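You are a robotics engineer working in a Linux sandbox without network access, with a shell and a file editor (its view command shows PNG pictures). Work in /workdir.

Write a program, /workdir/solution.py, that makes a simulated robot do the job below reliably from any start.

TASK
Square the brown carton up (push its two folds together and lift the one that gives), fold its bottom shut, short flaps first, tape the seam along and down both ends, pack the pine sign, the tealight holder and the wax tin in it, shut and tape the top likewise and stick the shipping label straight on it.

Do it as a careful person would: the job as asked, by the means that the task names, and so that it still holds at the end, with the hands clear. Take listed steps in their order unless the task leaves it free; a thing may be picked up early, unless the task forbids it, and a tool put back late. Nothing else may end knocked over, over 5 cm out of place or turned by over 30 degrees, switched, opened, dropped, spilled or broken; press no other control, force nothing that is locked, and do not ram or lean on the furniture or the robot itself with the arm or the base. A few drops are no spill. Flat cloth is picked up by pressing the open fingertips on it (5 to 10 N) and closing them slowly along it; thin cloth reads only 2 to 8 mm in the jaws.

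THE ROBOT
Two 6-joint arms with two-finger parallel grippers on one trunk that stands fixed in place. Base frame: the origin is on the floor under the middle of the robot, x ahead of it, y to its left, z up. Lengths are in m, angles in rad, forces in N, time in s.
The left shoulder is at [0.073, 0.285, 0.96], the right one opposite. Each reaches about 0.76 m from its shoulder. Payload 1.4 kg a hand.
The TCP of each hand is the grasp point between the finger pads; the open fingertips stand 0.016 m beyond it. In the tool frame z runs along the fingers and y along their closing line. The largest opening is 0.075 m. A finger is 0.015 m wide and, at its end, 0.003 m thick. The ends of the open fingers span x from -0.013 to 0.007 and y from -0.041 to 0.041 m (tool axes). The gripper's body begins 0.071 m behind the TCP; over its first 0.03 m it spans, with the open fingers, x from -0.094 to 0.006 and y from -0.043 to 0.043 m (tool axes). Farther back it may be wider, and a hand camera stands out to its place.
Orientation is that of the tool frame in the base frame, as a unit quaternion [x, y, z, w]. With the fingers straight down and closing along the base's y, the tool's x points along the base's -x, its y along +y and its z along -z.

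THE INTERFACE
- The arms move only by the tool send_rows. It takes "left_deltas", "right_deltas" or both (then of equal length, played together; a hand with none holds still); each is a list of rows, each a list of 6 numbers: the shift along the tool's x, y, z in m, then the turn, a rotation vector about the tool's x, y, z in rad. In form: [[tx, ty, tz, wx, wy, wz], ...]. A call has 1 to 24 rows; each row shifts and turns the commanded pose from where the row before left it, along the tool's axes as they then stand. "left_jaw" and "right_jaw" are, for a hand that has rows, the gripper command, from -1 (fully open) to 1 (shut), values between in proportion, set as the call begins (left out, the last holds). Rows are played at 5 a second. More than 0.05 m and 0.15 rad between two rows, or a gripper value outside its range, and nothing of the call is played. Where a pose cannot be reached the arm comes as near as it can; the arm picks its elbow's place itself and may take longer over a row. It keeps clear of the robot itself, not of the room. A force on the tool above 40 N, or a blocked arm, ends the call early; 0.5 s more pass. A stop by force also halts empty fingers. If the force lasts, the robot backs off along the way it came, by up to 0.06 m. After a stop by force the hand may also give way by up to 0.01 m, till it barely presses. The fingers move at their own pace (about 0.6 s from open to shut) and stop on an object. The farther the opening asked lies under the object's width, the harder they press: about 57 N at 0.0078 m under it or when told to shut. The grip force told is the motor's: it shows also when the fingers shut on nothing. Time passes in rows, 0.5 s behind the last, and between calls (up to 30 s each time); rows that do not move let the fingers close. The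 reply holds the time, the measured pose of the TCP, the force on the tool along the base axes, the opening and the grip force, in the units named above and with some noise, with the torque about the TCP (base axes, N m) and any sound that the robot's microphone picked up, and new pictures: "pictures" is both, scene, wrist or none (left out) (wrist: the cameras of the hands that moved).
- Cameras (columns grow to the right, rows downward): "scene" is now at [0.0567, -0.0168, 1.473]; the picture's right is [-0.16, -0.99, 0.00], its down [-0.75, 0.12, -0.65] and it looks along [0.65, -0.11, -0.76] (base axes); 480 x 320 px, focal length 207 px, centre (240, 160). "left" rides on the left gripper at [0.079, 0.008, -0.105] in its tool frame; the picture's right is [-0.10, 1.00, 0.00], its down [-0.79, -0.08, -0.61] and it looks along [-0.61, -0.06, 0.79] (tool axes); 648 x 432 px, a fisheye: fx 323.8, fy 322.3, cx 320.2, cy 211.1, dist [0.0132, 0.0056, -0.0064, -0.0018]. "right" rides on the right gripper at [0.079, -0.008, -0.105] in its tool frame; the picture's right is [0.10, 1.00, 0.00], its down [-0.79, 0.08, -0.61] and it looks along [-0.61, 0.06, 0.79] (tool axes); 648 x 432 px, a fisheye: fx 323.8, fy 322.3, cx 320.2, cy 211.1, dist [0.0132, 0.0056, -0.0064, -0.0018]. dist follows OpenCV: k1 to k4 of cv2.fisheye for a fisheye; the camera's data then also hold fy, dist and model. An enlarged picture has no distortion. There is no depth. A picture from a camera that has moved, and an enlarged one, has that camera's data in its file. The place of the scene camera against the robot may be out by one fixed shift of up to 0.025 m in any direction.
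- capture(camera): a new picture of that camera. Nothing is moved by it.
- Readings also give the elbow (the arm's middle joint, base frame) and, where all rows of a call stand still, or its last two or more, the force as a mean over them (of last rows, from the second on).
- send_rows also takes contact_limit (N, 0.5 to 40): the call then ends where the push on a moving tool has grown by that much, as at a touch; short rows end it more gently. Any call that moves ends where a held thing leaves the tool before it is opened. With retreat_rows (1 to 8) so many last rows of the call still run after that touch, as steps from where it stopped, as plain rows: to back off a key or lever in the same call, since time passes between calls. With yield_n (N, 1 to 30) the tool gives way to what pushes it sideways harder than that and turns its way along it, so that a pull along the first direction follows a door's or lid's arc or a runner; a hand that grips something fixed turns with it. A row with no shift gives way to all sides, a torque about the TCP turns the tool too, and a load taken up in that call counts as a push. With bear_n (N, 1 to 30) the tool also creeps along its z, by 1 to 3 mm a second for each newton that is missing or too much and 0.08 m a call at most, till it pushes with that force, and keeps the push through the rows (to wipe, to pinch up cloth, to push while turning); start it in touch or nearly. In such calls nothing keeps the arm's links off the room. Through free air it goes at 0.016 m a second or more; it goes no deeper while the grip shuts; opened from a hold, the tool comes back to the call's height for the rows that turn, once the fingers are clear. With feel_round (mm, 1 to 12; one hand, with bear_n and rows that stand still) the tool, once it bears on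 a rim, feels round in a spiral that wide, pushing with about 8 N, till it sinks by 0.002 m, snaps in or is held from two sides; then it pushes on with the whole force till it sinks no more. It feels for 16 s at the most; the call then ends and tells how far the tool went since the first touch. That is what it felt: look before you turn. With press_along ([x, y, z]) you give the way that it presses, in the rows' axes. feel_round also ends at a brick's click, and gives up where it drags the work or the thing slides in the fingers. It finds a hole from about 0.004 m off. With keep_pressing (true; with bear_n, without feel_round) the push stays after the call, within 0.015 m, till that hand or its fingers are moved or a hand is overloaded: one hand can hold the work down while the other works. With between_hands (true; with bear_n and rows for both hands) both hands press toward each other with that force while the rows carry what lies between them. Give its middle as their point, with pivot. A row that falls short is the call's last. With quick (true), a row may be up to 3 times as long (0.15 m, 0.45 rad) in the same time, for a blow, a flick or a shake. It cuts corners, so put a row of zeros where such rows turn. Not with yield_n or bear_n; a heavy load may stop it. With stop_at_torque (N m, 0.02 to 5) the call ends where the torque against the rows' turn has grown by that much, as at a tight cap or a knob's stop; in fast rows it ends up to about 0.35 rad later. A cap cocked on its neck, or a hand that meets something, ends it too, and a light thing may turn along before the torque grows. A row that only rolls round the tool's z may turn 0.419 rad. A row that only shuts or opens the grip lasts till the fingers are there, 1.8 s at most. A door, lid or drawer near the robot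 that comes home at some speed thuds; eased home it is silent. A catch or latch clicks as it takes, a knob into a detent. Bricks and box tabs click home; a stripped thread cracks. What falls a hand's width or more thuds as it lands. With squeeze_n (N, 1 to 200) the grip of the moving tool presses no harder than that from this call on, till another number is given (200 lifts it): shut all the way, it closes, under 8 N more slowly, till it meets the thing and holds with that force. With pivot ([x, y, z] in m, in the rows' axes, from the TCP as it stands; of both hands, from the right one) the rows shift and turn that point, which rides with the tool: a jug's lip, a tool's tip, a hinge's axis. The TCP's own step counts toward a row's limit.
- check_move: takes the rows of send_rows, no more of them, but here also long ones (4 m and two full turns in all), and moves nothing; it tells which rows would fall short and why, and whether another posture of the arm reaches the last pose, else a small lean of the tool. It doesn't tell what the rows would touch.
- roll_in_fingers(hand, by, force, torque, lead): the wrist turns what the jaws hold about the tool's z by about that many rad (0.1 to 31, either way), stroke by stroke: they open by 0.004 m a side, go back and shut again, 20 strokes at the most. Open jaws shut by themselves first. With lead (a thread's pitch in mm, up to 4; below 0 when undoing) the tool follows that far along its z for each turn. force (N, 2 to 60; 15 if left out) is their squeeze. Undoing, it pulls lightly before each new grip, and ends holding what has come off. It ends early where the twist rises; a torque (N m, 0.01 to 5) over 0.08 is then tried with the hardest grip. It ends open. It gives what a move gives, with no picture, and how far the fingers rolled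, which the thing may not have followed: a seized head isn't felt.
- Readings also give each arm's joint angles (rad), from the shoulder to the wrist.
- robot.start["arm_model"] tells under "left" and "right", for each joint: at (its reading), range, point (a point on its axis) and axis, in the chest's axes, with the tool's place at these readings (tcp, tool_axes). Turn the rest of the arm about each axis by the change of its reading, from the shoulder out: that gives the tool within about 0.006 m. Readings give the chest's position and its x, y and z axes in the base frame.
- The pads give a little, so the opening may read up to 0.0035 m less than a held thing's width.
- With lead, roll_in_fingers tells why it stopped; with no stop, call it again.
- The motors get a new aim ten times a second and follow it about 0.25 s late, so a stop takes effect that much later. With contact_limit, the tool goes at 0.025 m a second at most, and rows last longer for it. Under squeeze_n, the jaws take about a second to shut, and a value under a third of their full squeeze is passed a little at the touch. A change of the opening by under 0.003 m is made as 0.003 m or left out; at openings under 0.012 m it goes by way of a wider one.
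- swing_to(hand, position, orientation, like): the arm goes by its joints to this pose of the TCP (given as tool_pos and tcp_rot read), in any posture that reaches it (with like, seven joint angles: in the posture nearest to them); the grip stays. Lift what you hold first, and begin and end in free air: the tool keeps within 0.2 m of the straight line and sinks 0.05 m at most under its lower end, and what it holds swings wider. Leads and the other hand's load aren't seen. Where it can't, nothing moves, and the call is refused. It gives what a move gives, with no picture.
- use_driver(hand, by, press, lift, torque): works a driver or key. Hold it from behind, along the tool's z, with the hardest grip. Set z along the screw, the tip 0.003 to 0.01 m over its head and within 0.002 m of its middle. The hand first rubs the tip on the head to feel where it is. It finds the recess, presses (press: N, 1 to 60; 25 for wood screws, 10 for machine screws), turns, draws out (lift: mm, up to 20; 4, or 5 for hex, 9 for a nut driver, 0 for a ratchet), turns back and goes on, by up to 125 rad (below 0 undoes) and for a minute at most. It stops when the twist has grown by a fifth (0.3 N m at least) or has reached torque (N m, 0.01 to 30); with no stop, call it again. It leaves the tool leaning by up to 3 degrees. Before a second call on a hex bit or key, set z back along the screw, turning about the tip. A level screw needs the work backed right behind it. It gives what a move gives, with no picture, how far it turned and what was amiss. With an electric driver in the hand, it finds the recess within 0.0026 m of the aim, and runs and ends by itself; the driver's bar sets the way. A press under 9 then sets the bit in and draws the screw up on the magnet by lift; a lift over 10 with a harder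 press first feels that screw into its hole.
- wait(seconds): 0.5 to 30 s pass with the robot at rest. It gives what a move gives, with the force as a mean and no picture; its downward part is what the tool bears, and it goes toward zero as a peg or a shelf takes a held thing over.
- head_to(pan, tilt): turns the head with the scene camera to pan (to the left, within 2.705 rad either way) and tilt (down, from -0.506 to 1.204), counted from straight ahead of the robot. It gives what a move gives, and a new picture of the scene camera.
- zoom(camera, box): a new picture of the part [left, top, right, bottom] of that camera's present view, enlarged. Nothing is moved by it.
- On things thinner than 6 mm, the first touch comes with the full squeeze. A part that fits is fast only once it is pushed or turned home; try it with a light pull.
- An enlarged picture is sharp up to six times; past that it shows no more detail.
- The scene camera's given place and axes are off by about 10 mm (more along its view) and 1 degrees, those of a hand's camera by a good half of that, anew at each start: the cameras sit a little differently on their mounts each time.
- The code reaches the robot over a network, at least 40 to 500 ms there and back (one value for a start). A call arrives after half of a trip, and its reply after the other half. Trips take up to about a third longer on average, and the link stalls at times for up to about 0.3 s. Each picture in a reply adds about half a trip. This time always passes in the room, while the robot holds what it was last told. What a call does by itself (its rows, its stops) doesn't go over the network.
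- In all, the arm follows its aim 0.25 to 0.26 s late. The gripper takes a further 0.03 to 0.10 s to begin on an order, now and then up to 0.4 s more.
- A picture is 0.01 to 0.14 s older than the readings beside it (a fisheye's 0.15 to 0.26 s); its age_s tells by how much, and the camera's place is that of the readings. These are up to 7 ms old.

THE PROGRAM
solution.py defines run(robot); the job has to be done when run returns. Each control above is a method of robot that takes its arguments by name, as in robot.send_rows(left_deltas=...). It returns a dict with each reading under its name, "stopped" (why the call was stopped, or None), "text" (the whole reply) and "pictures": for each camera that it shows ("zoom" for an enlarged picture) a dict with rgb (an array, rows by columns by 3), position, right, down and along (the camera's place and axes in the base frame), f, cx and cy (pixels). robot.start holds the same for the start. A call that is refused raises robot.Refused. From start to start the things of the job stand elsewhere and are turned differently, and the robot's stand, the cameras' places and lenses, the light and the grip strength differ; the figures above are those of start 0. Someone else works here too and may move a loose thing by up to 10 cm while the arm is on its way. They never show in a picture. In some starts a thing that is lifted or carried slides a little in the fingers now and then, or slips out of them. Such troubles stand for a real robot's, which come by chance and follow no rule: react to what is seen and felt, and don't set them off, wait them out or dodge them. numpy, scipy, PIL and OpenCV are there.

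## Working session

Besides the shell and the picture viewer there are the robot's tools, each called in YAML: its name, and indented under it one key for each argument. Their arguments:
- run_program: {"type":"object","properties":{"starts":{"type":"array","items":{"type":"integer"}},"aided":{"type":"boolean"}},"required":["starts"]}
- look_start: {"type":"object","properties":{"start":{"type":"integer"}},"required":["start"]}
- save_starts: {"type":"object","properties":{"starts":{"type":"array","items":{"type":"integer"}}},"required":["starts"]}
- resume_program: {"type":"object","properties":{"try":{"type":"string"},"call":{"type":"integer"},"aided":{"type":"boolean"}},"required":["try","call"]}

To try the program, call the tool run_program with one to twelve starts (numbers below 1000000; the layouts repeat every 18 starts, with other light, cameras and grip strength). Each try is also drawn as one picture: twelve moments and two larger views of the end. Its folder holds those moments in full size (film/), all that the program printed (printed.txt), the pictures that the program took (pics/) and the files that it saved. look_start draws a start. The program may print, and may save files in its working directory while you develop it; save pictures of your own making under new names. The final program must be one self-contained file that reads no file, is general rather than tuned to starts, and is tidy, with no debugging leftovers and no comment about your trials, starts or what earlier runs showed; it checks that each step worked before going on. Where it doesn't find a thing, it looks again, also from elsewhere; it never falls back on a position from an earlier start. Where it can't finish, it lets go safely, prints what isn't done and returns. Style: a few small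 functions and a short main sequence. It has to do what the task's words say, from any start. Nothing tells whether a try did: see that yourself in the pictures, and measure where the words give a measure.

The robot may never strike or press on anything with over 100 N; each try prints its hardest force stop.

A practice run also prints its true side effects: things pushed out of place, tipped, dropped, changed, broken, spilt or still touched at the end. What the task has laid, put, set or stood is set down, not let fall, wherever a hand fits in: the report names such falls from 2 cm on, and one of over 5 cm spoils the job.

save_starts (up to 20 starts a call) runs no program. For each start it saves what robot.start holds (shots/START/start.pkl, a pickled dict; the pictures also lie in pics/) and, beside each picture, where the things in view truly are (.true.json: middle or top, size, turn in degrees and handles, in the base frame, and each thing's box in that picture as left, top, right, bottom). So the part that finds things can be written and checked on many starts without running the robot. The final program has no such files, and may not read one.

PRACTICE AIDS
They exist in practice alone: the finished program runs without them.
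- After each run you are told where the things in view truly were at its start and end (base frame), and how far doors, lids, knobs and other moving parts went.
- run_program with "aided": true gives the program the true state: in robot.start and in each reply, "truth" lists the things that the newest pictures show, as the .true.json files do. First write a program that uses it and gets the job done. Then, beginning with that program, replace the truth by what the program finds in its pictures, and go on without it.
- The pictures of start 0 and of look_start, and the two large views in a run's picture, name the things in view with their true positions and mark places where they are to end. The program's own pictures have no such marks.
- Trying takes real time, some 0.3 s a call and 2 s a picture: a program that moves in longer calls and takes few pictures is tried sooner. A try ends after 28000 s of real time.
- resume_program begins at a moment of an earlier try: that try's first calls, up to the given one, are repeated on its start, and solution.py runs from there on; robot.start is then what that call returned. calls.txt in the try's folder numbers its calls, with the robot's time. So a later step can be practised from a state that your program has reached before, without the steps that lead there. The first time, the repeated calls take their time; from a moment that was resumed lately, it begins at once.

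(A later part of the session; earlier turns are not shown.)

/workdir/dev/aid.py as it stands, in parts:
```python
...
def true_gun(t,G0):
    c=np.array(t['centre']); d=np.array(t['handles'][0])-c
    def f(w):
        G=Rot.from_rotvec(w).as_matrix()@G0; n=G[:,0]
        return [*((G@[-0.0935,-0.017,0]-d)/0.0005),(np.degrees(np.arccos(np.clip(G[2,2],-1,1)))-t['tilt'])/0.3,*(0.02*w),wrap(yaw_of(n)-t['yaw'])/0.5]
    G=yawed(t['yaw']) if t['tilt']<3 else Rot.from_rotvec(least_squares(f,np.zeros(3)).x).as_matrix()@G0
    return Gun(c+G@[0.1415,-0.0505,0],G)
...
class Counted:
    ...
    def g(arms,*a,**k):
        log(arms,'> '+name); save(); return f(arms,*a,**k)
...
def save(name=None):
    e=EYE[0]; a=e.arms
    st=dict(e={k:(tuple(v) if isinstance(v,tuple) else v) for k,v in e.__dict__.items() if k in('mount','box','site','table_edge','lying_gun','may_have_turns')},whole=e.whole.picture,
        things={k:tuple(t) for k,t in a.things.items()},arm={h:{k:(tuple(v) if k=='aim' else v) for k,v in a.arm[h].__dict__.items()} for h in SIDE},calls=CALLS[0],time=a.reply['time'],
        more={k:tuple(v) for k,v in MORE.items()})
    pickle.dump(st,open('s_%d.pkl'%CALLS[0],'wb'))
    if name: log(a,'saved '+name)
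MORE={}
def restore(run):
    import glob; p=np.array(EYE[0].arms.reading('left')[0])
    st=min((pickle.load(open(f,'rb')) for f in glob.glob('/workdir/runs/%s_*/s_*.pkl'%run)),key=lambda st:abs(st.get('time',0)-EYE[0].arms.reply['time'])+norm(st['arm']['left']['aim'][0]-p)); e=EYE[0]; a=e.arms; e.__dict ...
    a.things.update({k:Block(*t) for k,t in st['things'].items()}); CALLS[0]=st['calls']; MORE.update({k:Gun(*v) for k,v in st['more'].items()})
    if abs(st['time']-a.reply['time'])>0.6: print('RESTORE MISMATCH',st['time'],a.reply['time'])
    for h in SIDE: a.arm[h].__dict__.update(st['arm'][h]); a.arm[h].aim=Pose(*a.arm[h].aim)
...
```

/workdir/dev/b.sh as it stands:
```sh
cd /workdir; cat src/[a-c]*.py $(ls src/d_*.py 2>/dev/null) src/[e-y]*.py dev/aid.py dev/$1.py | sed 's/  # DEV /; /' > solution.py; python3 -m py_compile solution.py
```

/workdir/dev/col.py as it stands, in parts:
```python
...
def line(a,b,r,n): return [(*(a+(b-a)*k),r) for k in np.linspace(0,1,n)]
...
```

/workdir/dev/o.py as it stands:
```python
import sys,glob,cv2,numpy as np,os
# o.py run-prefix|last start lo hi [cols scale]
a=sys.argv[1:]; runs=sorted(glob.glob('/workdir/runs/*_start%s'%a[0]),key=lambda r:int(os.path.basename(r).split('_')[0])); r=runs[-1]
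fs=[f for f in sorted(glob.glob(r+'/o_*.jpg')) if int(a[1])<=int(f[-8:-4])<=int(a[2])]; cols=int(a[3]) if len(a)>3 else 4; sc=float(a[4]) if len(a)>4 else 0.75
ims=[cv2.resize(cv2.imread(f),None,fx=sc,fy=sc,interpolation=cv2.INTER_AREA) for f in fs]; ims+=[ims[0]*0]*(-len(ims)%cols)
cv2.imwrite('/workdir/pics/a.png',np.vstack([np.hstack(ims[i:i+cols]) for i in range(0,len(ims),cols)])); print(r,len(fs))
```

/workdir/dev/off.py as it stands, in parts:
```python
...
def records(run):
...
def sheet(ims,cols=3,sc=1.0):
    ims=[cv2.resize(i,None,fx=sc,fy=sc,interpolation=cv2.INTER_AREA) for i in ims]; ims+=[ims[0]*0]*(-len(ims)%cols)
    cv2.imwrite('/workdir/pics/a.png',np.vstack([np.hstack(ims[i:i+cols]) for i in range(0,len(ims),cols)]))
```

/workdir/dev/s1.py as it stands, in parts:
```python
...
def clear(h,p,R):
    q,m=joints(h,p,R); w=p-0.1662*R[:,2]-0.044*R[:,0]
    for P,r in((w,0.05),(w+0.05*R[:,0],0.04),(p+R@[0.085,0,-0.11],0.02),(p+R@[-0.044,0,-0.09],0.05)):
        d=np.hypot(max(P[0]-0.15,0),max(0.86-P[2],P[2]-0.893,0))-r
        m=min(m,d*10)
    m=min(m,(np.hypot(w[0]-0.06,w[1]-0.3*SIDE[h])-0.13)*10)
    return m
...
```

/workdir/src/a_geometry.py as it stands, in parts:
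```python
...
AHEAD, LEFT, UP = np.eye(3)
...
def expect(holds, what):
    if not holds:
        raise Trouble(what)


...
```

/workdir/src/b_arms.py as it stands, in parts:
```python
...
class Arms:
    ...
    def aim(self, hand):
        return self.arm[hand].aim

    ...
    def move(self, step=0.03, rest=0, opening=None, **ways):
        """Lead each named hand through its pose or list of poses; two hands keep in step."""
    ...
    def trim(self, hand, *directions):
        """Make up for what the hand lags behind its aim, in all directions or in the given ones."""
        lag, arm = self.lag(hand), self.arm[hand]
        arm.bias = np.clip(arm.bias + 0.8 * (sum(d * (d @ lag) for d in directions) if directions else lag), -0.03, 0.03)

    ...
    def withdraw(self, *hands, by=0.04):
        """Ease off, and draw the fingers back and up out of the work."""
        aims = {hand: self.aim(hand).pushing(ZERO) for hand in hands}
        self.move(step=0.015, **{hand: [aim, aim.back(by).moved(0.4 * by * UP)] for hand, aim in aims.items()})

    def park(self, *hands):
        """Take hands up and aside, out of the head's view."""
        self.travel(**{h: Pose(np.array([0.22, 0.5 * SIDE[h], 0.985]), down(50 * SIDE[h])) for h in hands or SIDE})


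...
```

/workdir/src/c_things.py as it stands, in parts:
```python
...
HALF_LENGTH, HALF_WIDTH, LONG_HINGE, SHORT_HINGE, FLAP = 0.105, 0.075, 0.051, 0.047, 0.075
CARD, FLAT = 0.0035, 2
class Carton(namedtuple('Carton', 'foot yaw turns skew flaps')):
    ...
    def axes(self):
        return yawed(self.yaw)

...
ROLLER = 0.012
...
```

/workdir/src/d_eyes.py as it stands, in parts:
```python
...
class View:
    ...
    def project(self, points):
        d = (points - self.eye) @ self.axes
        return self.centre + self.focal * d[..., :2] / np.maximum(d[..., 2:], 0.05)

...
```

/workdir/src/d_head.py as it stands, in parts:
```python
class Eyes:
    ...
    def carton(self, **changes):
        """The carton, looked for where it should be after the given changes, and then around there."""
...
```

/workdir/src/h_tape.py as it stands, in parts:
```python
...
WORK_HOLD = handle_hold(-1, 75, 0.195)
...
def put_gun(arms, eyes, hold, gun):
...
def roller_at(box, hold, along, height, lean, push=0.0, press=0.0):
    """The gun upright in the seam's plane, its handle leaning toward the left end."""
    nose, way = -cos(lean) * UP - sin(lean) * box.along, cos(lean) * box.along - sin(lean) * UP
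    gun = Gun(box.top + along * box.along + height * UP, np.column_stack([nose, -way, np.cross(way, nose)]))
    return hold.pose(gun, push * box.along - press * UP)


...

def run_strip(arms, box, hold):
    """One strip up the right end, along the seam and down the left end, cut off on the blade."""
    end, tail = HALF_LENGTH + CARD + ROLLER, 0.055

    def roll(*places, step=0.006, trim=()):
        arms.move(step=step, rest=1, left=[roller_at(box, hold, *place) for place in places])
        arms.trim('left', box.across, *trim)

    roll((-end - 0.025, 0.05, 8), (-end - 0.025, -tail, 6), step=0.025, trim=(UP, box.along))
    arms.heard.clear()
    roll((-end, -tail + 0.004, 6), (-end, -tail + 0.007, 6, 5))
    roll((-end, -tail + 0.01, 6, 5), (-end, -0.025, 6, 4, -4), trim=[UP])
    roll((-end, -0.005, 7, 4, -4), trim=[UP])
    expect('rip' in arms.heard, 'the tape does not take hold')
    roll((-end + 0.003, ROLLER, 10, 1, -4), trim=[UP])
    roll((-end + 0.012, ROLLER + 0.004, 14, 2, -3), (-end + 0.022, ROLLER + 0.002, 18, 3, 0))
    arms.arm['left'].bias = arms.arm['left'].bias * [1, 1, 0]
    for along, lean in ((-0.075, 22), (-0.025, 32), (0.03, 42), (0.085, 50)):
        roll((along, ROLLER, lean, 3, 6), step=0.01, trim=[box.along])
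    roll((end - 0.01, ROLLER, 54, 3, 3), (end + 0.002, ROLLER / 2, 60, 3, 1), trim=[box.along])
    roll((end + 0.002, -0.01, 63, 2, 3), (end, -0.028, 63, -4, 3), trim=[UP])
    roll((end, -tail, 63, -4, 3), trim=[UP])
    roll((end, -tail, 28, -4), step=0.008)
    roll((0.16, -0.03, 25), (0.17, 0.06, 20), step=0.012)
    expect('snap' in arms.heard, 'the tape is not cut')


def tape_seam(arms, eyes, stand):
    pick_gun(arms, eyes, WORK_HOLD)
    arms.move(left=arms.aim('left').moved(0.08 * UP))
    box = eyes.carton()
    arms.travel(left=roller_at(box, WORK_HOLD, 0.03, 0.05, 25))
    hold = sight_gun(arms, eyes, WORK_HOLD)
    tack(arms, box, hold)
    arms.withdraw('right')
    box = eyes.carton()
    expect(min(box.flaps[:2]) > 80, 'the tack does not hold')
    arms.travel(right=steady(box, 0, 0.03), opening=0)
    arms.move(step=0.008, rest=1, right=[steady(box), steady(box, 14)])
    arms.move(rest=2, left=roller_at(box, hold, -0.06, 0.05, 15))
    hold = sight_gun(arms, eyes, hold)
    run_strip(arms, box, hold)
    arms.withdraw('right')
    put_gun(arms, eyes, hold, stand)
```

resume_program:
  try: "106_start4"
  call: 248
  aided: true

```text
start 4: the program ran to its end; ended at 469 s after 9 calls; force stops 0; side effects: tape gun is still touched; order carton back bottom is still touched; picture: runs/108_start4/film.png
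truly, at the start (base frame, m): pine sign middle [0.517, -0.491, 0.764], turned -33.0 degrees; brown carton inside top [0.453, -0.12, 0.818], turned -94.0 degrees; tealight holder middle [0.49, -0.618, 0.775], turned -39.0 degrees; wax tin middle [0.409, -0.562, 0.769], turned -35.0 degrees; shipping label middle [0.588, 0.34, 0.83], turned -95.0 degrees; brown carton left bottom flap middle [0.415, -0.087, 0.748], turned to 0.0 degrees (shut 90.0, open 0.0); brown carton front bottom flap middle [0.409, -0.117, 0.742], turned to 0.0 degrees (shut 90.0, open 0.0); brown carton left wall middle [0.499, -0.093, 0.748], turned to 2.0 degrees (shut 90.0, open 0.0); brown carton back bottom flap middle [0.399, -0.266, 0.751], turned to 0.0 degrees (shut 90.0, open 0.0); red work board middle [0.477, -0.548, 0.747], turned -35.0 degrees; brown carton right bottom flap middle [0.4, -0.297, 0.744], turned to -0.0 degrees (shut 90.0, open 0.0); brown carton left top flap middle [0.584, -0.099, 0.748], turned to 0.0 degrees (shut 90.0, open 0.0); brown carton back wall middle [0.487, -0.272, 0.751], turned to 178.0 degrees (shut 90.0, open 0.0); red tape gun middle [0.504, 0.207, 0.784], turned -5.0 degrees; black work board middle [0.516, 0.274, 0.747], turned -95.0 degrees
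truly, at the end (base frame, m): brown carton middle [0.352, 0.024, 0.866], turned -119.0 degrees; pine sign middle [0.517, -0.491, 0.764], turned -33.0 degrees; brown carton inside top [0.419, -0.013, 0.911], turned -119.0 degrees; tealight holder middle [0.49, -0.618, 0.775], turned -39.0 degrees; wax tin middle [0.409, -0.562, 0.769], turned -35.0 degrees; shipping label middle [0.588, 0.34, 0.83], turned -95.0 degrees; brown carton back bottom flap middle [0.454, -0.031, 0.917], turned to 90.4 degrees (shut 90.0, open 0.0); brown carton right bottom flap middle [0.386, -0.073, 0.911], turned to 93.4 degrees (shut 90.0, open 0.0); red tape gun middle [0.347, -0.132, 1.076], turned -73.0 degrees; brown carton back wall middle [0.487, -0.05, 0.866], turned to 89.7 degrees (shut 90.0, open 0.0); brown carton front bottom flap middle [0.386, 0.006, 0.917], turned to 90.4 degrees (shut 90.0, open 0.0); brown carton right wall middle [0.367, -0.106, 0.866], turned to 90.3 degrees (shut 90.0, open 0.0); brown carton left bottom flap middle [0.454, 0.047, 0.912], turned to 92.5 degrees (shut 90.0, open 0.0); brown carton left wall middle [0.472, 0.08, 0.866], turned to 90.3 degrees (shut 90.0, open 0.0); brown carton right top flap middle [0.367, -0.106, 0.781], turned to -0.0 degrees (shut 90.0, open 0.0); brown carton front top flap middle [0.353, 0.024, 0.778], turned to 0.8 degrees (shut 90.0, open 0.0)
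truly, parts that move: brown carton left bottom flap turns from 90 (shut) to 0 (open) degrees: 0 at the start, 0 to 93.5 on the way, 92.5 at the end; brown carton front bottom flap turns from 90 (shut) to 0 (open) degrees: 0 at the start, 0 to 90.5 on the way, 90.4 at the end; brown carton left wall turns from 90 (shut) to 0 (open) degrees: 2 at the start, 2 to 90.4 on the way, 90.3 at the end; brown carton back bottom flap turns from 90 (shut) to 0 (open) degrees: 0 at the start, 0 to 90.5 on the way, 90.4 at the end; brown carton right bottom flap turns from 90 (shut) to 0 (open) degrees: -0 at the start, -0 to 93.4 on the way, 93.4 at the end; brown carton left top flap turns from 90 (shut) to 0 (open) degrees: 0 at the start, 0 to 0 on the way, 0 at the end; brown carton back wall turns from 90 (shut) to 0 (open) degrees: 178 at the start, 89.6 to 178 on the way, 89.7 at the end; brown carton right wall turns from 90 (shut) to 0 (open) degrees: 90.4 at the start, 90.3 to 90.4 on the way, 90.3 at the end
RESTORE MISMATCH 454.0 454.8
 455 #248 > run_strip
 458 #250  .roll L(4 0 0)F(1 0 0) T 1 (0.419 -0.013) y-29 a91[90 90 93 93] G(-4 -141 -59) rot(-1 -2 -1) apart 50
 461 #252  .roll L(0 -1 7)F(-2 -6 -10) T 1 (0.419 -0.013) y-29 a91[90 90 93 93] G(-5 -121 -58) rot(-1 -2 -1) apart 40
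 463 #254  .roll L(-18 8 -23)F(-1 -3 -8) T 1 (0.419 -0.013) y-29 a91[90 90 92 93] G(14 -119 -6) rot(-1 -2 1) apart 24
 466 #256  .roll L(-17 -3 -18)F(2 -4 -6) T 1 (0.419 -0.013) y-29 a91[90 90 92 93] G(8 -109 10) rot(-1 -2 -1) apart 31
 466 #256 TROUBLE the tape does not take hold
```

```bash
cd /workdir && cat > dev/f3.py <<'E'
exec(open('dev/off.py').read())
for d in records('106_start4'):
    if d['tag']=='gun':
        v=d['view'](); g=true_gun(d['th']['red tape gun'],np.eye(3)); break
ims=[]
for z in (0.026,-0.027):
    xs,ys=np.meshgrid(np.arange(-0.2,0.04,0.0003),np.arange(0.12,-0.04,-0.0003))
    P=g.roller+np.stack([xs,ys,0*xs+z],-1)@g.axes.T
    u=v.project(P).astype(np.float32); im=cv2.remap(v.picture['rgb'],u[...,0],u[...,1],cv2.INTER_CUBIC)[...,::-1].copy()
    for y in (0,-0.012): cv2.line(im,(0,int((0.12-y)/0.0003)),(800,int((0.12-y)/0.0003)),(0,255,0),1)
    cv2.circle(im,(int(0.2/0.0003),400),40,(0,255,0),1); ims.append(im)
sheet(ims,2,1)
E
python3 dev/f3.py; sed -n 1,60p dev/e27.py | cut -c1-260
```

```text
def run(robot):
    g=Rig(robot); see=Truth(robot)
    grip=[np.array([-0.208, 0.027, -0.0012]),Rot.from_matrix([[0.9703, 0.0142, 0.2416], [0.0174, -0.9998, -0.0108], [0.2414, 0.0147, -0.9703]]).as_matrix()]
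    g.at['left']=grip[1].T@(-grip[0]); g.load['left']=(4.5,grip[1].T@(np.array([-0.125,0.045,0])-grip[0]))
    g.swing('left',*g.pose('left'))
    p,R=g.pose('right'); g.swing('right',p+0.04*UP,R)
    o,Y,a=see.standing('start'); T=Y[:,1]; top=o+0.053*UP
    def U(ds,dz,gam,F=(0,0)):
        G=upright(T,gam); return top+ds*T+dz*UP+G@grip[0],G@grip[1],F[0]*T+F[1]*UP
    def look(tag):
        p,R=g.pose('left'); ro=p+R@g.at['left']-top
        th=see.look(None,top+0.02*UP,70); K=carton_fit(th)
        print(tag,'roller s %.3f z %.3f f %.3f'%(ro@T,ro[2],ro@Y[:,0]),'F',np.round(g.last['left_force']),'carton',K[0].round(3),K[1][:,1].round(2),[round(t['now']) for n,t in th.items() if 'bottom' in n and ('front' in n or 'back' in n)])
    g.swing('right',*look_pose('right',top+[-0.08,-0.38,0.0],top-0.1*T-0.04*UP,[0,0,-1]))
    g.go(left=[U(-0.14,0.03,5),U(-0.14,-0.04,5)],step=0.02,rest=2); g.trim('left'); g.go(left=U(-0.135,-0.045,5),rest=2); look('beside')
    g.go(left=U(-0.115,-0.045,5),step=0.004,rest=1); look('touch'); robot.capture(camera='right')
    for k in (1,2,3):
        g.go(left=U(-0.115+0.008*k,-0.045+0.012*k,5),step=0.004,rest=0); look('climb'); robot.capture(camera='right')
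    g.go(left=U(-0.13,0.01,5),step=0.01,rest=1); look('off'); robot.capture(camera='right')Traceback (most recent call last):
  File "/workdir/dev/f3.py", line 4, in <module>
    v=d['view'](); g=true_gun(d['th']['red tape gun'],np.eye(3)); break
                              ~~~~~~~^^^^^^^^^^^^^^^^
KeyError: 'red tape gun'
```

View /workdir/pics/a.png

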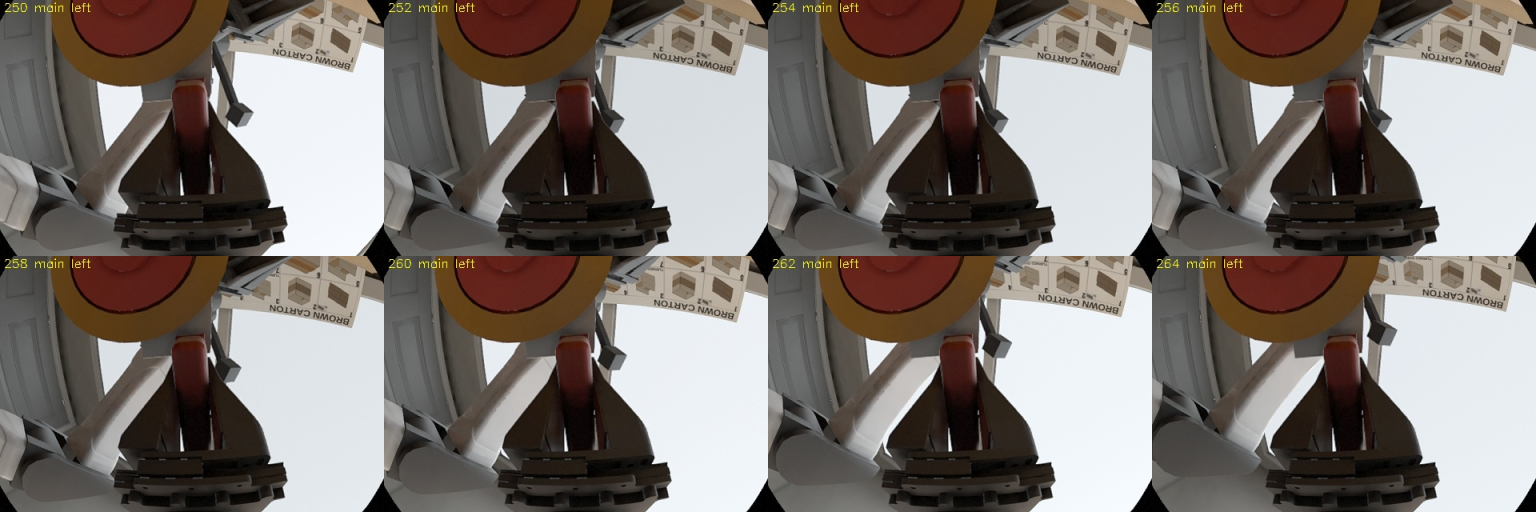

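```bash
cd /workdir && sed -i "s/if d\['tag'\]=='gun':/if d['tag']=='gun':\n        v=d['view'](); g=Gun(*pickle.load(open('runs\/106_start4\/s_248.pkl','rb'))['e']['lying_gun']); break/" dev/f3.py && python3 dev/f3.py && echo ok
```

```text
ok
```

View /workdir/pics/a.png

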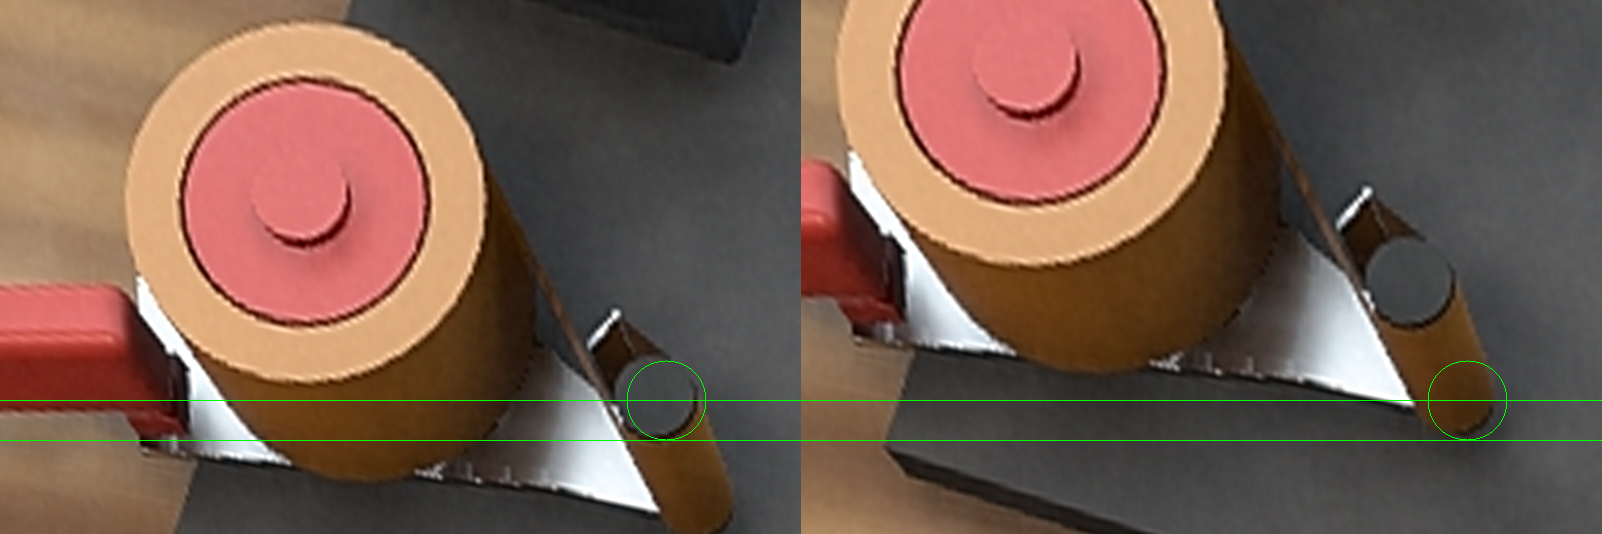

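```bash
cd /workdir && cat > dev/m3.py <<'E'
TRACE={'roll'}; SHOW='zoom'; FORCES=True; SPLIT=0
def main(arms,eyes):
    restore('106'); box=eyes.box; hold=WORK_HOLD._replace(at=arms.aim('left').at)
    end, tail = HALF_LENGTH + CARD + ROLLER, 0.055
    def roll(*places, step=0.006, trim=(),rest=1):
        arms.move(step=step, rest=rest, left=[roller_at(box, hold, *place) for place in places])
        arms.trim('left', box.across, *trim)
    roll((-end - 0.025, 0.05, 8), (-end - 0.025, -tail, 6), step=0.025, trim=(UP, box.along))
    roll((-end, -tail + 0.004, 6))
    for F in (1,2,3,4,5,6,7):
        print('F',F)
        roll((-end, -tail + 0.005, 6, F),rest=2)
        roll((-end, -tail + 0.03, 6, F))
        if 'rip' in arms.heard: break
        roll((-end-0.01, -tail + 0.03, 6),(-end-0.01, -tail, 6),(-end, -tail+0.004, 6))
    roll((-end, -0.005, 6, F),trim=[UP])
E
sh dev/b.sh m3
```

```text
(no output)
```

resume_program:
  try: "106_start4"
  call: 248
  aided: true

```text
start 4: the program ran to its end; ended at 495 s after 29 calls; force stops 0; side effects: tape gun is still touched; order carton back bottom is still touched; picture: runs/109_start4/film.png
truly, at the start (base frame, m): pine sign middle [0.517, -0.491, 0.764], turned -33.0 degrees; brown carton inside top [0.453, -0.12, 0.818], turned -94.0 degrees; tealight holder middle [0.49, -0.618, 0.775], turned -39.0 degrees; wax tin middle [0.409, -0.562, 0.769], turned -35.0 degrees; shipping label middle [0.588, 0.34, 0.83], turned -95.0 degrees; brown carton left bottom flap middle [0.415, -0.087, 0.748], turned to 0.0 degrees (shut 90.0, open 0.0); brown carton front bottom flap middle [0.409, -0.117, 0.742], turned to 0.0 degrees (shut 90.0, open 0.0); brown carton left wall middle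 [0.499, -0.093, 0.748], turned to 2.0 degrees (shut 90.0, open 0.0); brown carton back bottom flap middle [0.399, -0.266, 0.751], turned to 0.0 degrees (shut 90.0, open 0.0); red work board middle [0.477, -0.548, 0.747], turned -35.0 degrees; brown carton right bottom flap middle [0.4, -0.297, 0.744], turned to -0.0 degrees (shut 90.0, open 0.0); brown carton left top flap middle [0.584, -0.099, 0.748], turned to 0.0 degrees (shut 90.0, open 0.0); brown carton back wall middle [0.487, -0.272, 0.751], turned to 178.0 degrees (shut 90.0, open 0.0); red tape gun middle [0.504, 0.207, 0.784], turned -5.0 degrees; black work board middle [0.516, 0.274, 0.747], turned -95.0 degrees
truly, at the end (base frame, m): brown carton middle [0.353, 0.025, 0.866], turned -119.0 degrees; pine sign middle [0.517, -0.491, 0.764], turned -33.0 degrees; brown carton inside top [0.42, -0.013, 0.911], turned -119.0 degrees; tealight holder middle [0.49, -0.618, 0.775], turned -39.0 degrees; wax tin middle [0.409, -0.562, 0.769], turned -35.0 degrees; shipping label middle [0.588, 0.34, 0.83], turned -95.0 degrees; brown carton back bottom flap middle [0.454, -0.031, 0.917], turned to 90.2 degrees (shut 90.0, open 0.0); brown carton right bottom flap middle [0.386, -0.072, 0.911], turned to 93.4 degrees (shut 90.0, open 0.0); red tape gun middle [0.343, -0.146, 1.047], turned -105.0 degrees; brown carton back wall middle [0.487, -0.05, 0.866], turned to 89.8 degrees (shut 90.0, open 0.0); brown carton front bottom flap middle [0.386, 0.006, 0.917], turned to 90.2 degrees (shut 90.0, open 0.0); brown carton right wall middle [0.368, -0.106, 0.866], turned to 90.2 degrees (shut 90.0, open 0.0); brown carton left bottom flap middle [0.454, 0.047, 0.912], turned to 92.5 degrees (shut 90.0, open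 0.0); brown carton left wall middle [0.472, 0.081, 0.866], turned to 90.2 degrees (shut 90.0, open 0.0); brown carton right top flap middle [0.367, -0.105, 0.781], turned to -0.0 degrees (shut 90.0, open 0.0); brown carton front top flap middle [0.353, 0.025, 0.778], turned to 0.7 degrees (shut 90.0, open 0.0)
truly, parts that move: brown carton left bottom flap turns from 90 (shut) to 0 (open) degrees: 0 at the start, 0 to 93.5 on the way, 92.5 at the end; brown carton front bottom flap turns from 90 (shut) to 0 (open) degrees: 0 at the start, 0 to 90.5 on the way, 90.2 at the end; brown carton left wall turns from 90 (shut) to 0 (open) degrees: 2 at the start, 2 to 90.4 on the way, 90.2 at the end; brown carton back bottom flap turns from 90 (shut) to 0 (open) degrees: 0 at the start, 0 to 90.5 on the way, 90.2 at the end; brown carton right bottom flap turns from 90 (shut) to 0 (open) degrees: -0 at the start, -0 to 93.4 on the way, 93.4 at the end; brown carton left top flap turns from 90 (shut) to 0 (open) degrees: 0 at the start, 0 to 0 on the way, 0 at the end; brown carton back wall turns from 90 (shut) to 0 (open) degrees: 178 at the start, 89.6 to 178 on the way, 89.8 at the end; brown carton right wall turns from 90 (shut) to 0 (open) degrees: 90.4 at the start, 90.2 to 90.4 on the way, 90.2 at the end
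RESTORE MISMATCH 454.0 454.8
 458 #250  .roll L(3 0 -1)F(1 0 0) T 1 (0.419 -0.013) y-29 a91[90 90 93 93] G(-4 -141 -58) rot(-1 -2 -1) apart 50
 460 #252  .roll L(3 4 7)F(3 -10 -3) T 1 (0.419 -0.013) y-29 a91[90 90 93 93] G(-6 -120 -62) rot(0 -2 -1) apart 41
F 1
 462 #254  .roll L(2 2 8)F(1 -3 -7) T 1 (0.419 -0.013) y-29 a91[90 90 92 93] G(-6 -120 -62) rot(-1 -2 -1) apart 41
 465 #256  .roll L(1 2 10)F(0 -1 -9) T 1 (0.419 -0.013) y-29 a91[90 90 92 93] G(-4 -120 -39) rot(-1 -2 -1) apart 39
 468 #258  .roll L(4 3 7)F(2 -9 -1) T 1 (0.419 -0.013) y-29 a91[90 90 92 93] G(-8 -120 -62) rot(-1 -2 1) apart 41
F 2
 470 #260  .roll L(4 1 8)F(-2 -4 -6) T 1 (0.419 -0.013) y-29 a91[90 90 92 93] G(-9 -122 -63) rot(-1 -2 2) apart 41
 473 #262  .roll L(-3 3 11)F(0 -2 -9) T 1 (0.419 -0.013) y-29 a91[90 90 92 93] G(-1 -120 -40) rot(-1 -2 -1) apart 35
 476 #264  .roll L(-1 5 1)F(3 -8 -2) T 1 (0.419 -0.013) y-29 a91[90 90 92 93] G(-1 -122 -57) rot(-1 -2 -1) apart 38
F 3
 478 #266  .roll L(-1 2 4)F(1 -8 -6) T 1 (0.419 -0.013) y-29 a91[90 90 92 93] G(-3 -120 -57) rot(-1 -2 0) apart 38
 481 #268  .roll L(-1 1 9)F(-1 -3 -10) T 1 (0.419 -0.013) y-29 a91[90 90 92 93] G(-2 -121 -38) rot(-1 -2 -2) apart 38
 484 #270  .roll L(5 1 5)F(3 -9 -3) T 1 (0.419 -0.013) y-29 a91[90 90 92 93] G(-8 -121 -60) rot(-1 -2 -2) apart 45
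F 4
 486 #272  .roll L(4 -2 7)F(-2 -6 -8) T 1 (0.420 -0.013) y-29 a90[90 90 92 93] G(-9 -121 -61) rot(-1 -2 -2) apart 44
     #273 heard: rip
 488 #274  .roll L(-2 0 6)F(-3 -2 -9) T 1 (0.420 -0.013) y-29 a90[90 90 92 93] G(-3 -120 -34) rot(-1 -2 0) apart 37
     #275 heard: rip
 491 #276  .roll L(-2 -1 11)F(-2 -3 -9) T 1 (0.420 -0.013) y-29 a90[90 90 92 93] G(-1 -121 -20) rot(-2 -2 -2) apart 38
```

```bash
cd /workdir && python3 - <<'E'
s=open('src/h_tape.py').read()
a=s.index('def run_strip('); b=s.index('def tape_seam(')
new='''def run_strip(arms, box, hold):
    """One strip up the right end, along the seam and down the left end, cut off on the blade."""
    end, tail = HALF_LENGTH + CARD + ROLLER, 0.055

    def roll(*places, step=0.006, rest=1, trim=()):
        arms.move(step=step, rest=rest, left=[roller_at(box, hold, *place) for place in places])
        arms.trim('left', box.across, *trim)

    def take_hold(push):
        roll((-end - 0.012, -tail, 6), (-end, -tail + 0.004, 6))
        roll((-end, -tail + 0.005, 6, push), rest=2)
        roll((-end, -0.022, 6, 5))
        if 'rip' not in arms.heard:
            roll((-end - 0.012, -0.025, 6))
        return 'rip' in arms.heard

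    roll((-end - 0.025, 0.05, 8), (-end - 0.025, -tail, 6), step=0.025, trim=(UP, box.along))
    arms.heard.clear()
    expect(any(take_hold(push) for push in (6, 7.5, 9)), 'the tape does not take hold')
    roll((-end, -0.002, 7, 5), trim=[UP])
    roll((-end, 0.004, 8, 3), (-end + 0.002, ROLLER, 10, 1), trim=[UP])
    roll((-end + 0.012, ROLLER + 0.003, 14), (-end + 0.024, ROLLER + 0.002, 18), trim=[box.along])
    arms.arm['left'].bias = arms.arm['left'].bias * [1, 1, 0]
    for along, lean in ((-0.085, 20), (-0.03, 31), (0.03, 42), (0.085, 50)):
        roll((along, ROLLER, lean, 0, 7), step=0.01, trim=[box.along])
    roll((end - 0.014, ROLLER, 54, 0, 5), (end - 0.004, ROLLER - 0.002, 58, 0, 1), trim=[box.along])
    roll((end + 0.003, ROLLER / 2, 61), (end + 0.003, -0.008, 63), trim=[UP])
    roll((end, -0.012, 63, -5), (end, -0.03, 63, -6), trim=[UP])
    roll((end, -tail, 63, -6), trim=[UP])
    roll((end, -tail, 28, -4), step=0.008)
    roll((0.16, -0.03, 25), (0.17, 0.06, 20), step=0.012)
    expect('snap' in arms.heard, 'the tape is not cut')


'''
open('src/h_tape.py','w').write(s[:a]+new+s[b:])
E
cat > dev/m3.py <<'E'
TRACE={'roll'}; SHOW='zoom'; FORCES=False; SPLIT=0
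def main(arms,eyes):
    restore('106'); box=eyes.box; hold=WORK_HOLD._replace(at=arms.aim('left').at)
    run_strip(arms,box,hold); arms.withdraw('right'); put_gun(arms,eyes,hold,MORE['stand']); arms.park(); eyes.carton(); save('e')
E
sh dev/b.sh m3
```

```text
(no output)
```

resume_program:
  try: "106_start4"
  call: 248
  aided: true

```text
start 4: the program ran to its end; ended at 526 s after 44 calls; force stops 0; side effects: none; picture: runs/110_start4/film.png
truly, at the start (base frame, m): pine sign middle [0.517, -0.491, 0.764], turned -33.0 degrees; brown carton inside top [0.453, -0.12, 0.818], turned -94.0 degrees; tealight holder middle [0.49, -0.618, 0.775], turned -39.0 degrees; wax tin middle [0.409, -0.562, 0.769], turned -35.0 degrees; shipping label middle [0.588, 0.34, 0.83], turned -95.0 degrees; brown carton left bottom flap middle [0.415, -0.087, 0.748], turned to 0.0 degrees (shut 90.0, open 0.0); brown carton front bottom flap middle [0.409, -0.117, 0.742], turned to 0.0 degrees (shut 90.0, open 0.0); brown carton left wall middle [0.499, -0.093, 0.748], turned to 2.0 degrees (shut 90.0, open 0.0); brown carton back bottom flap middle [0.399, -0.266, 0.751], turned to 0.0 degrees (shut 90.0, open 0.0); red work board middle [0.477, -0.548, 0.747], turned -35.0 degrees; brown carton right bottom flap middle [0.4, -0.297, 0.744], turned to -0.0 degrees (shut 90.0, open 0.0); brown carton left top flap middle [0.584, -0.099, 0.748], turned to 0.0 degrees (shut 90.0, open 0.0); brown carton back wall middle [0.487, -0.272, 0.751], turned to 178.0 degrees (shut 90.0, open 0.0); red tape gun middle [0.504, 0.207, 0.784], turned -5.0 degrees; black work board middle [0.516, 0.274, 0.747], turned -95.0 degrees
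truly, at the end (base frame, m): brown carton middle [0.328, 0.008, 0.866], turned -110.0 degrees; pine sign middle [0.517, -0.491, 0.764], turned -33.0 degrees; brown carton inside top [0.4, -0.019, 0.911], turned -110.0 degrees; tealight holder middle [0.49, -0.618, 0.775], turned -39.0 degrees; wax tin middle [0.409, -0.562, 0.769], turned -35.0 degrees; shipping label middle [0.588, 0.34, 0.83], turned -95.0 degrees; red tape gun middle [0.424, 0.407, 0.784], turned -77.0 degrees; red work board middle [0.477, -0.548, 0.747], turned -35.0 degrees; brown carton right wall middle [0.364, -0.119, 0.866], turned to 90.3 degrees (shut 90.0, open 0.0); black work board middle [0.516, 0.274, 0.747], turned -95.0 degrees
truly, parts that move: brown carton left bottom flap turns from 90 (shut) to 0 (open) degrees: 0 at the start, 0 to 93.5 on the way, 92.4 at the end; brown carton front bottom flap turns from 90 (shut) to 0 (open) degrees: 0 at the start, 0 to 90.5 on the way, 90.3 at the end; brown carton left wall turns from 90 (shut) to 0 (open) degrees: 2 at the start, 2 to 90.4 on the way, 90.3 at the end; brown carton back bottom flap turns from 90 (shut) to 0 (open) degrees: 0 at the start, 0 to 90.5 on the way, 90.2 at the end; brown carton right bottom flap turns from 90 (shut) to 0 (open) degrees: -0 at the start, -0 to 93.4 on the way, 93.3 at the end; brown carton left top flap turns from 90 (shut) to 0 (open) degrees: 0 at the start, 0 to 0 on the way, 0 at the end; brown carton back wall turns from 90 (shut) to 0 (open) degrees: 178 at the start, 89.6 to 178 on the way, 89.7 at the end; brown carton right wall turns from 90 (shut) to 0 (open) degrees: 90.4 at the start, 90.3 to 90.4 on the way, 90.3 at the end
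RESTORE MISMATCH 454.0 454.8
 455 #248 > run_strip
 458 #250  .roll L(3 0 -1) T 1 (0.419 -0.013) y-29 a91[90 90 93 93] G(-4 -141 -58) rot(-1 -2 -1) apart 50
 461 #252  .roll L(4 4 7) T 1 (0.419 -0.013) y-29 a91[90 90 93 93] G(-6 -122 -63) rot(-1 -2 0) apart 41
 463 #254  .roll L(1 -3 10) T 1 (0.420 -0.013) y-29 a90[90 90 92 93] G(-6 -119 -63) rot(-1 -2 -1) apart 40
     #255 heard: rip
 465 #256  .roll L(-1 -3 12) T 1 (0.420 -0.013) y-30 a90[90 90 92 93] G(-5 -120 -37) rot(-2 -2 0) apart 38
     #257 heard: rip
 468 #258  .roll L(-2 -3 13) T 1 (0.420 -0.012) y-30 a90[90 90 92 93] G(-3 -121 -17) rot(-2 -2 -1) apart 38
 470 #260  .roll L(-8 -7 -4) T 1 (0.420 -0.012) y-30 a90[90 90 92 93] G(-1 -109 11) rot(-1 -2 -1) apart 38
 472 #262  .roll L(1 1 -3) T 1 (0.420 -0.012) y-30 a90[90 90 92 93] G(-7 -97 13) rot(-1 -2 -1) apart 44
     #263 heard: rip
 475 #264  .roll L(3 5 0) T 1 (0.420 -0.012) y-30 a90[90 90 92 93] G(-4 -89 12) rot(-2 -3 -1) apart 43
     #265 heard: rip
 477 #266  .roll L(0 -3 2) T 1 (0.420 -0.012) y-30 a90[90 90 92 93] G(-6 -26 12) rot(-3 -2 0) apart 29
     #267 heard: rip
 480 #268  .roll L(1 1 4) T 1 (0.420 -0.012) y-30 a90[90 90 92 93] G(-7 31 12) rot(-2 -2 1) apart 62
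     #269 heard: rip
 483 #270  .roll L(3 -1 5) T 1 (0.420 -0.012) y-30 a90[90 90 92 93] G(-10 87 11) rot(-3 -2 1) apart 113
     #271 heard: rip
 486 #272  .roll L(-6 -4 7) T 1 (0.421 -0.012) y-30 a90[90 90 92 93] G(-5 127 6) rot(-3 -1 1) apart 150
 488 #274  .roll L(0 3 -3) T 1 (0.421 -0.012) y-30 a90[90 90 92 93] G(-7 126 -3) rot(-2 -1 1) apart 150
     #275 heard: rip
 491 #276  .roll L(20 12 -5) T 1 (0.397 -0.019) y-18 a90[90 90 92 93] G(-19 110 -26) rot(-2 -1 2) apart 136
 493 #278  .roll L(15 14 1) T 1 (0.397 -0.019) y-18 a90[90 90 92 93] G(-13 110 -55) rot(-2 -1 2) apart 140
     #279 heard: snap
 496 #280  .roll L(-7 15 2) T 1 (0.400 -0.018) y-20 a90[90 90 92 93] G(7 119 -56) rot(-2 -2 1) apart 112
 500 #282  .roll L(-5 1 11) T 1 (0.400 -0.018) y-20 a90[90 90 92 93] G(-2 176 51) rot(-2 -2 1) apart 180
 504 #283 > put_gun
 522 #291 BOX 1 (0.405 -0.021) y-20 a90[75 71 82 93] ?
 522 #291 saved e
```

```bash
cd /workdir && python3 dev/o.py 4 264 291 4 0.8
```

```text
/workdir/runs/110_start4 11
```

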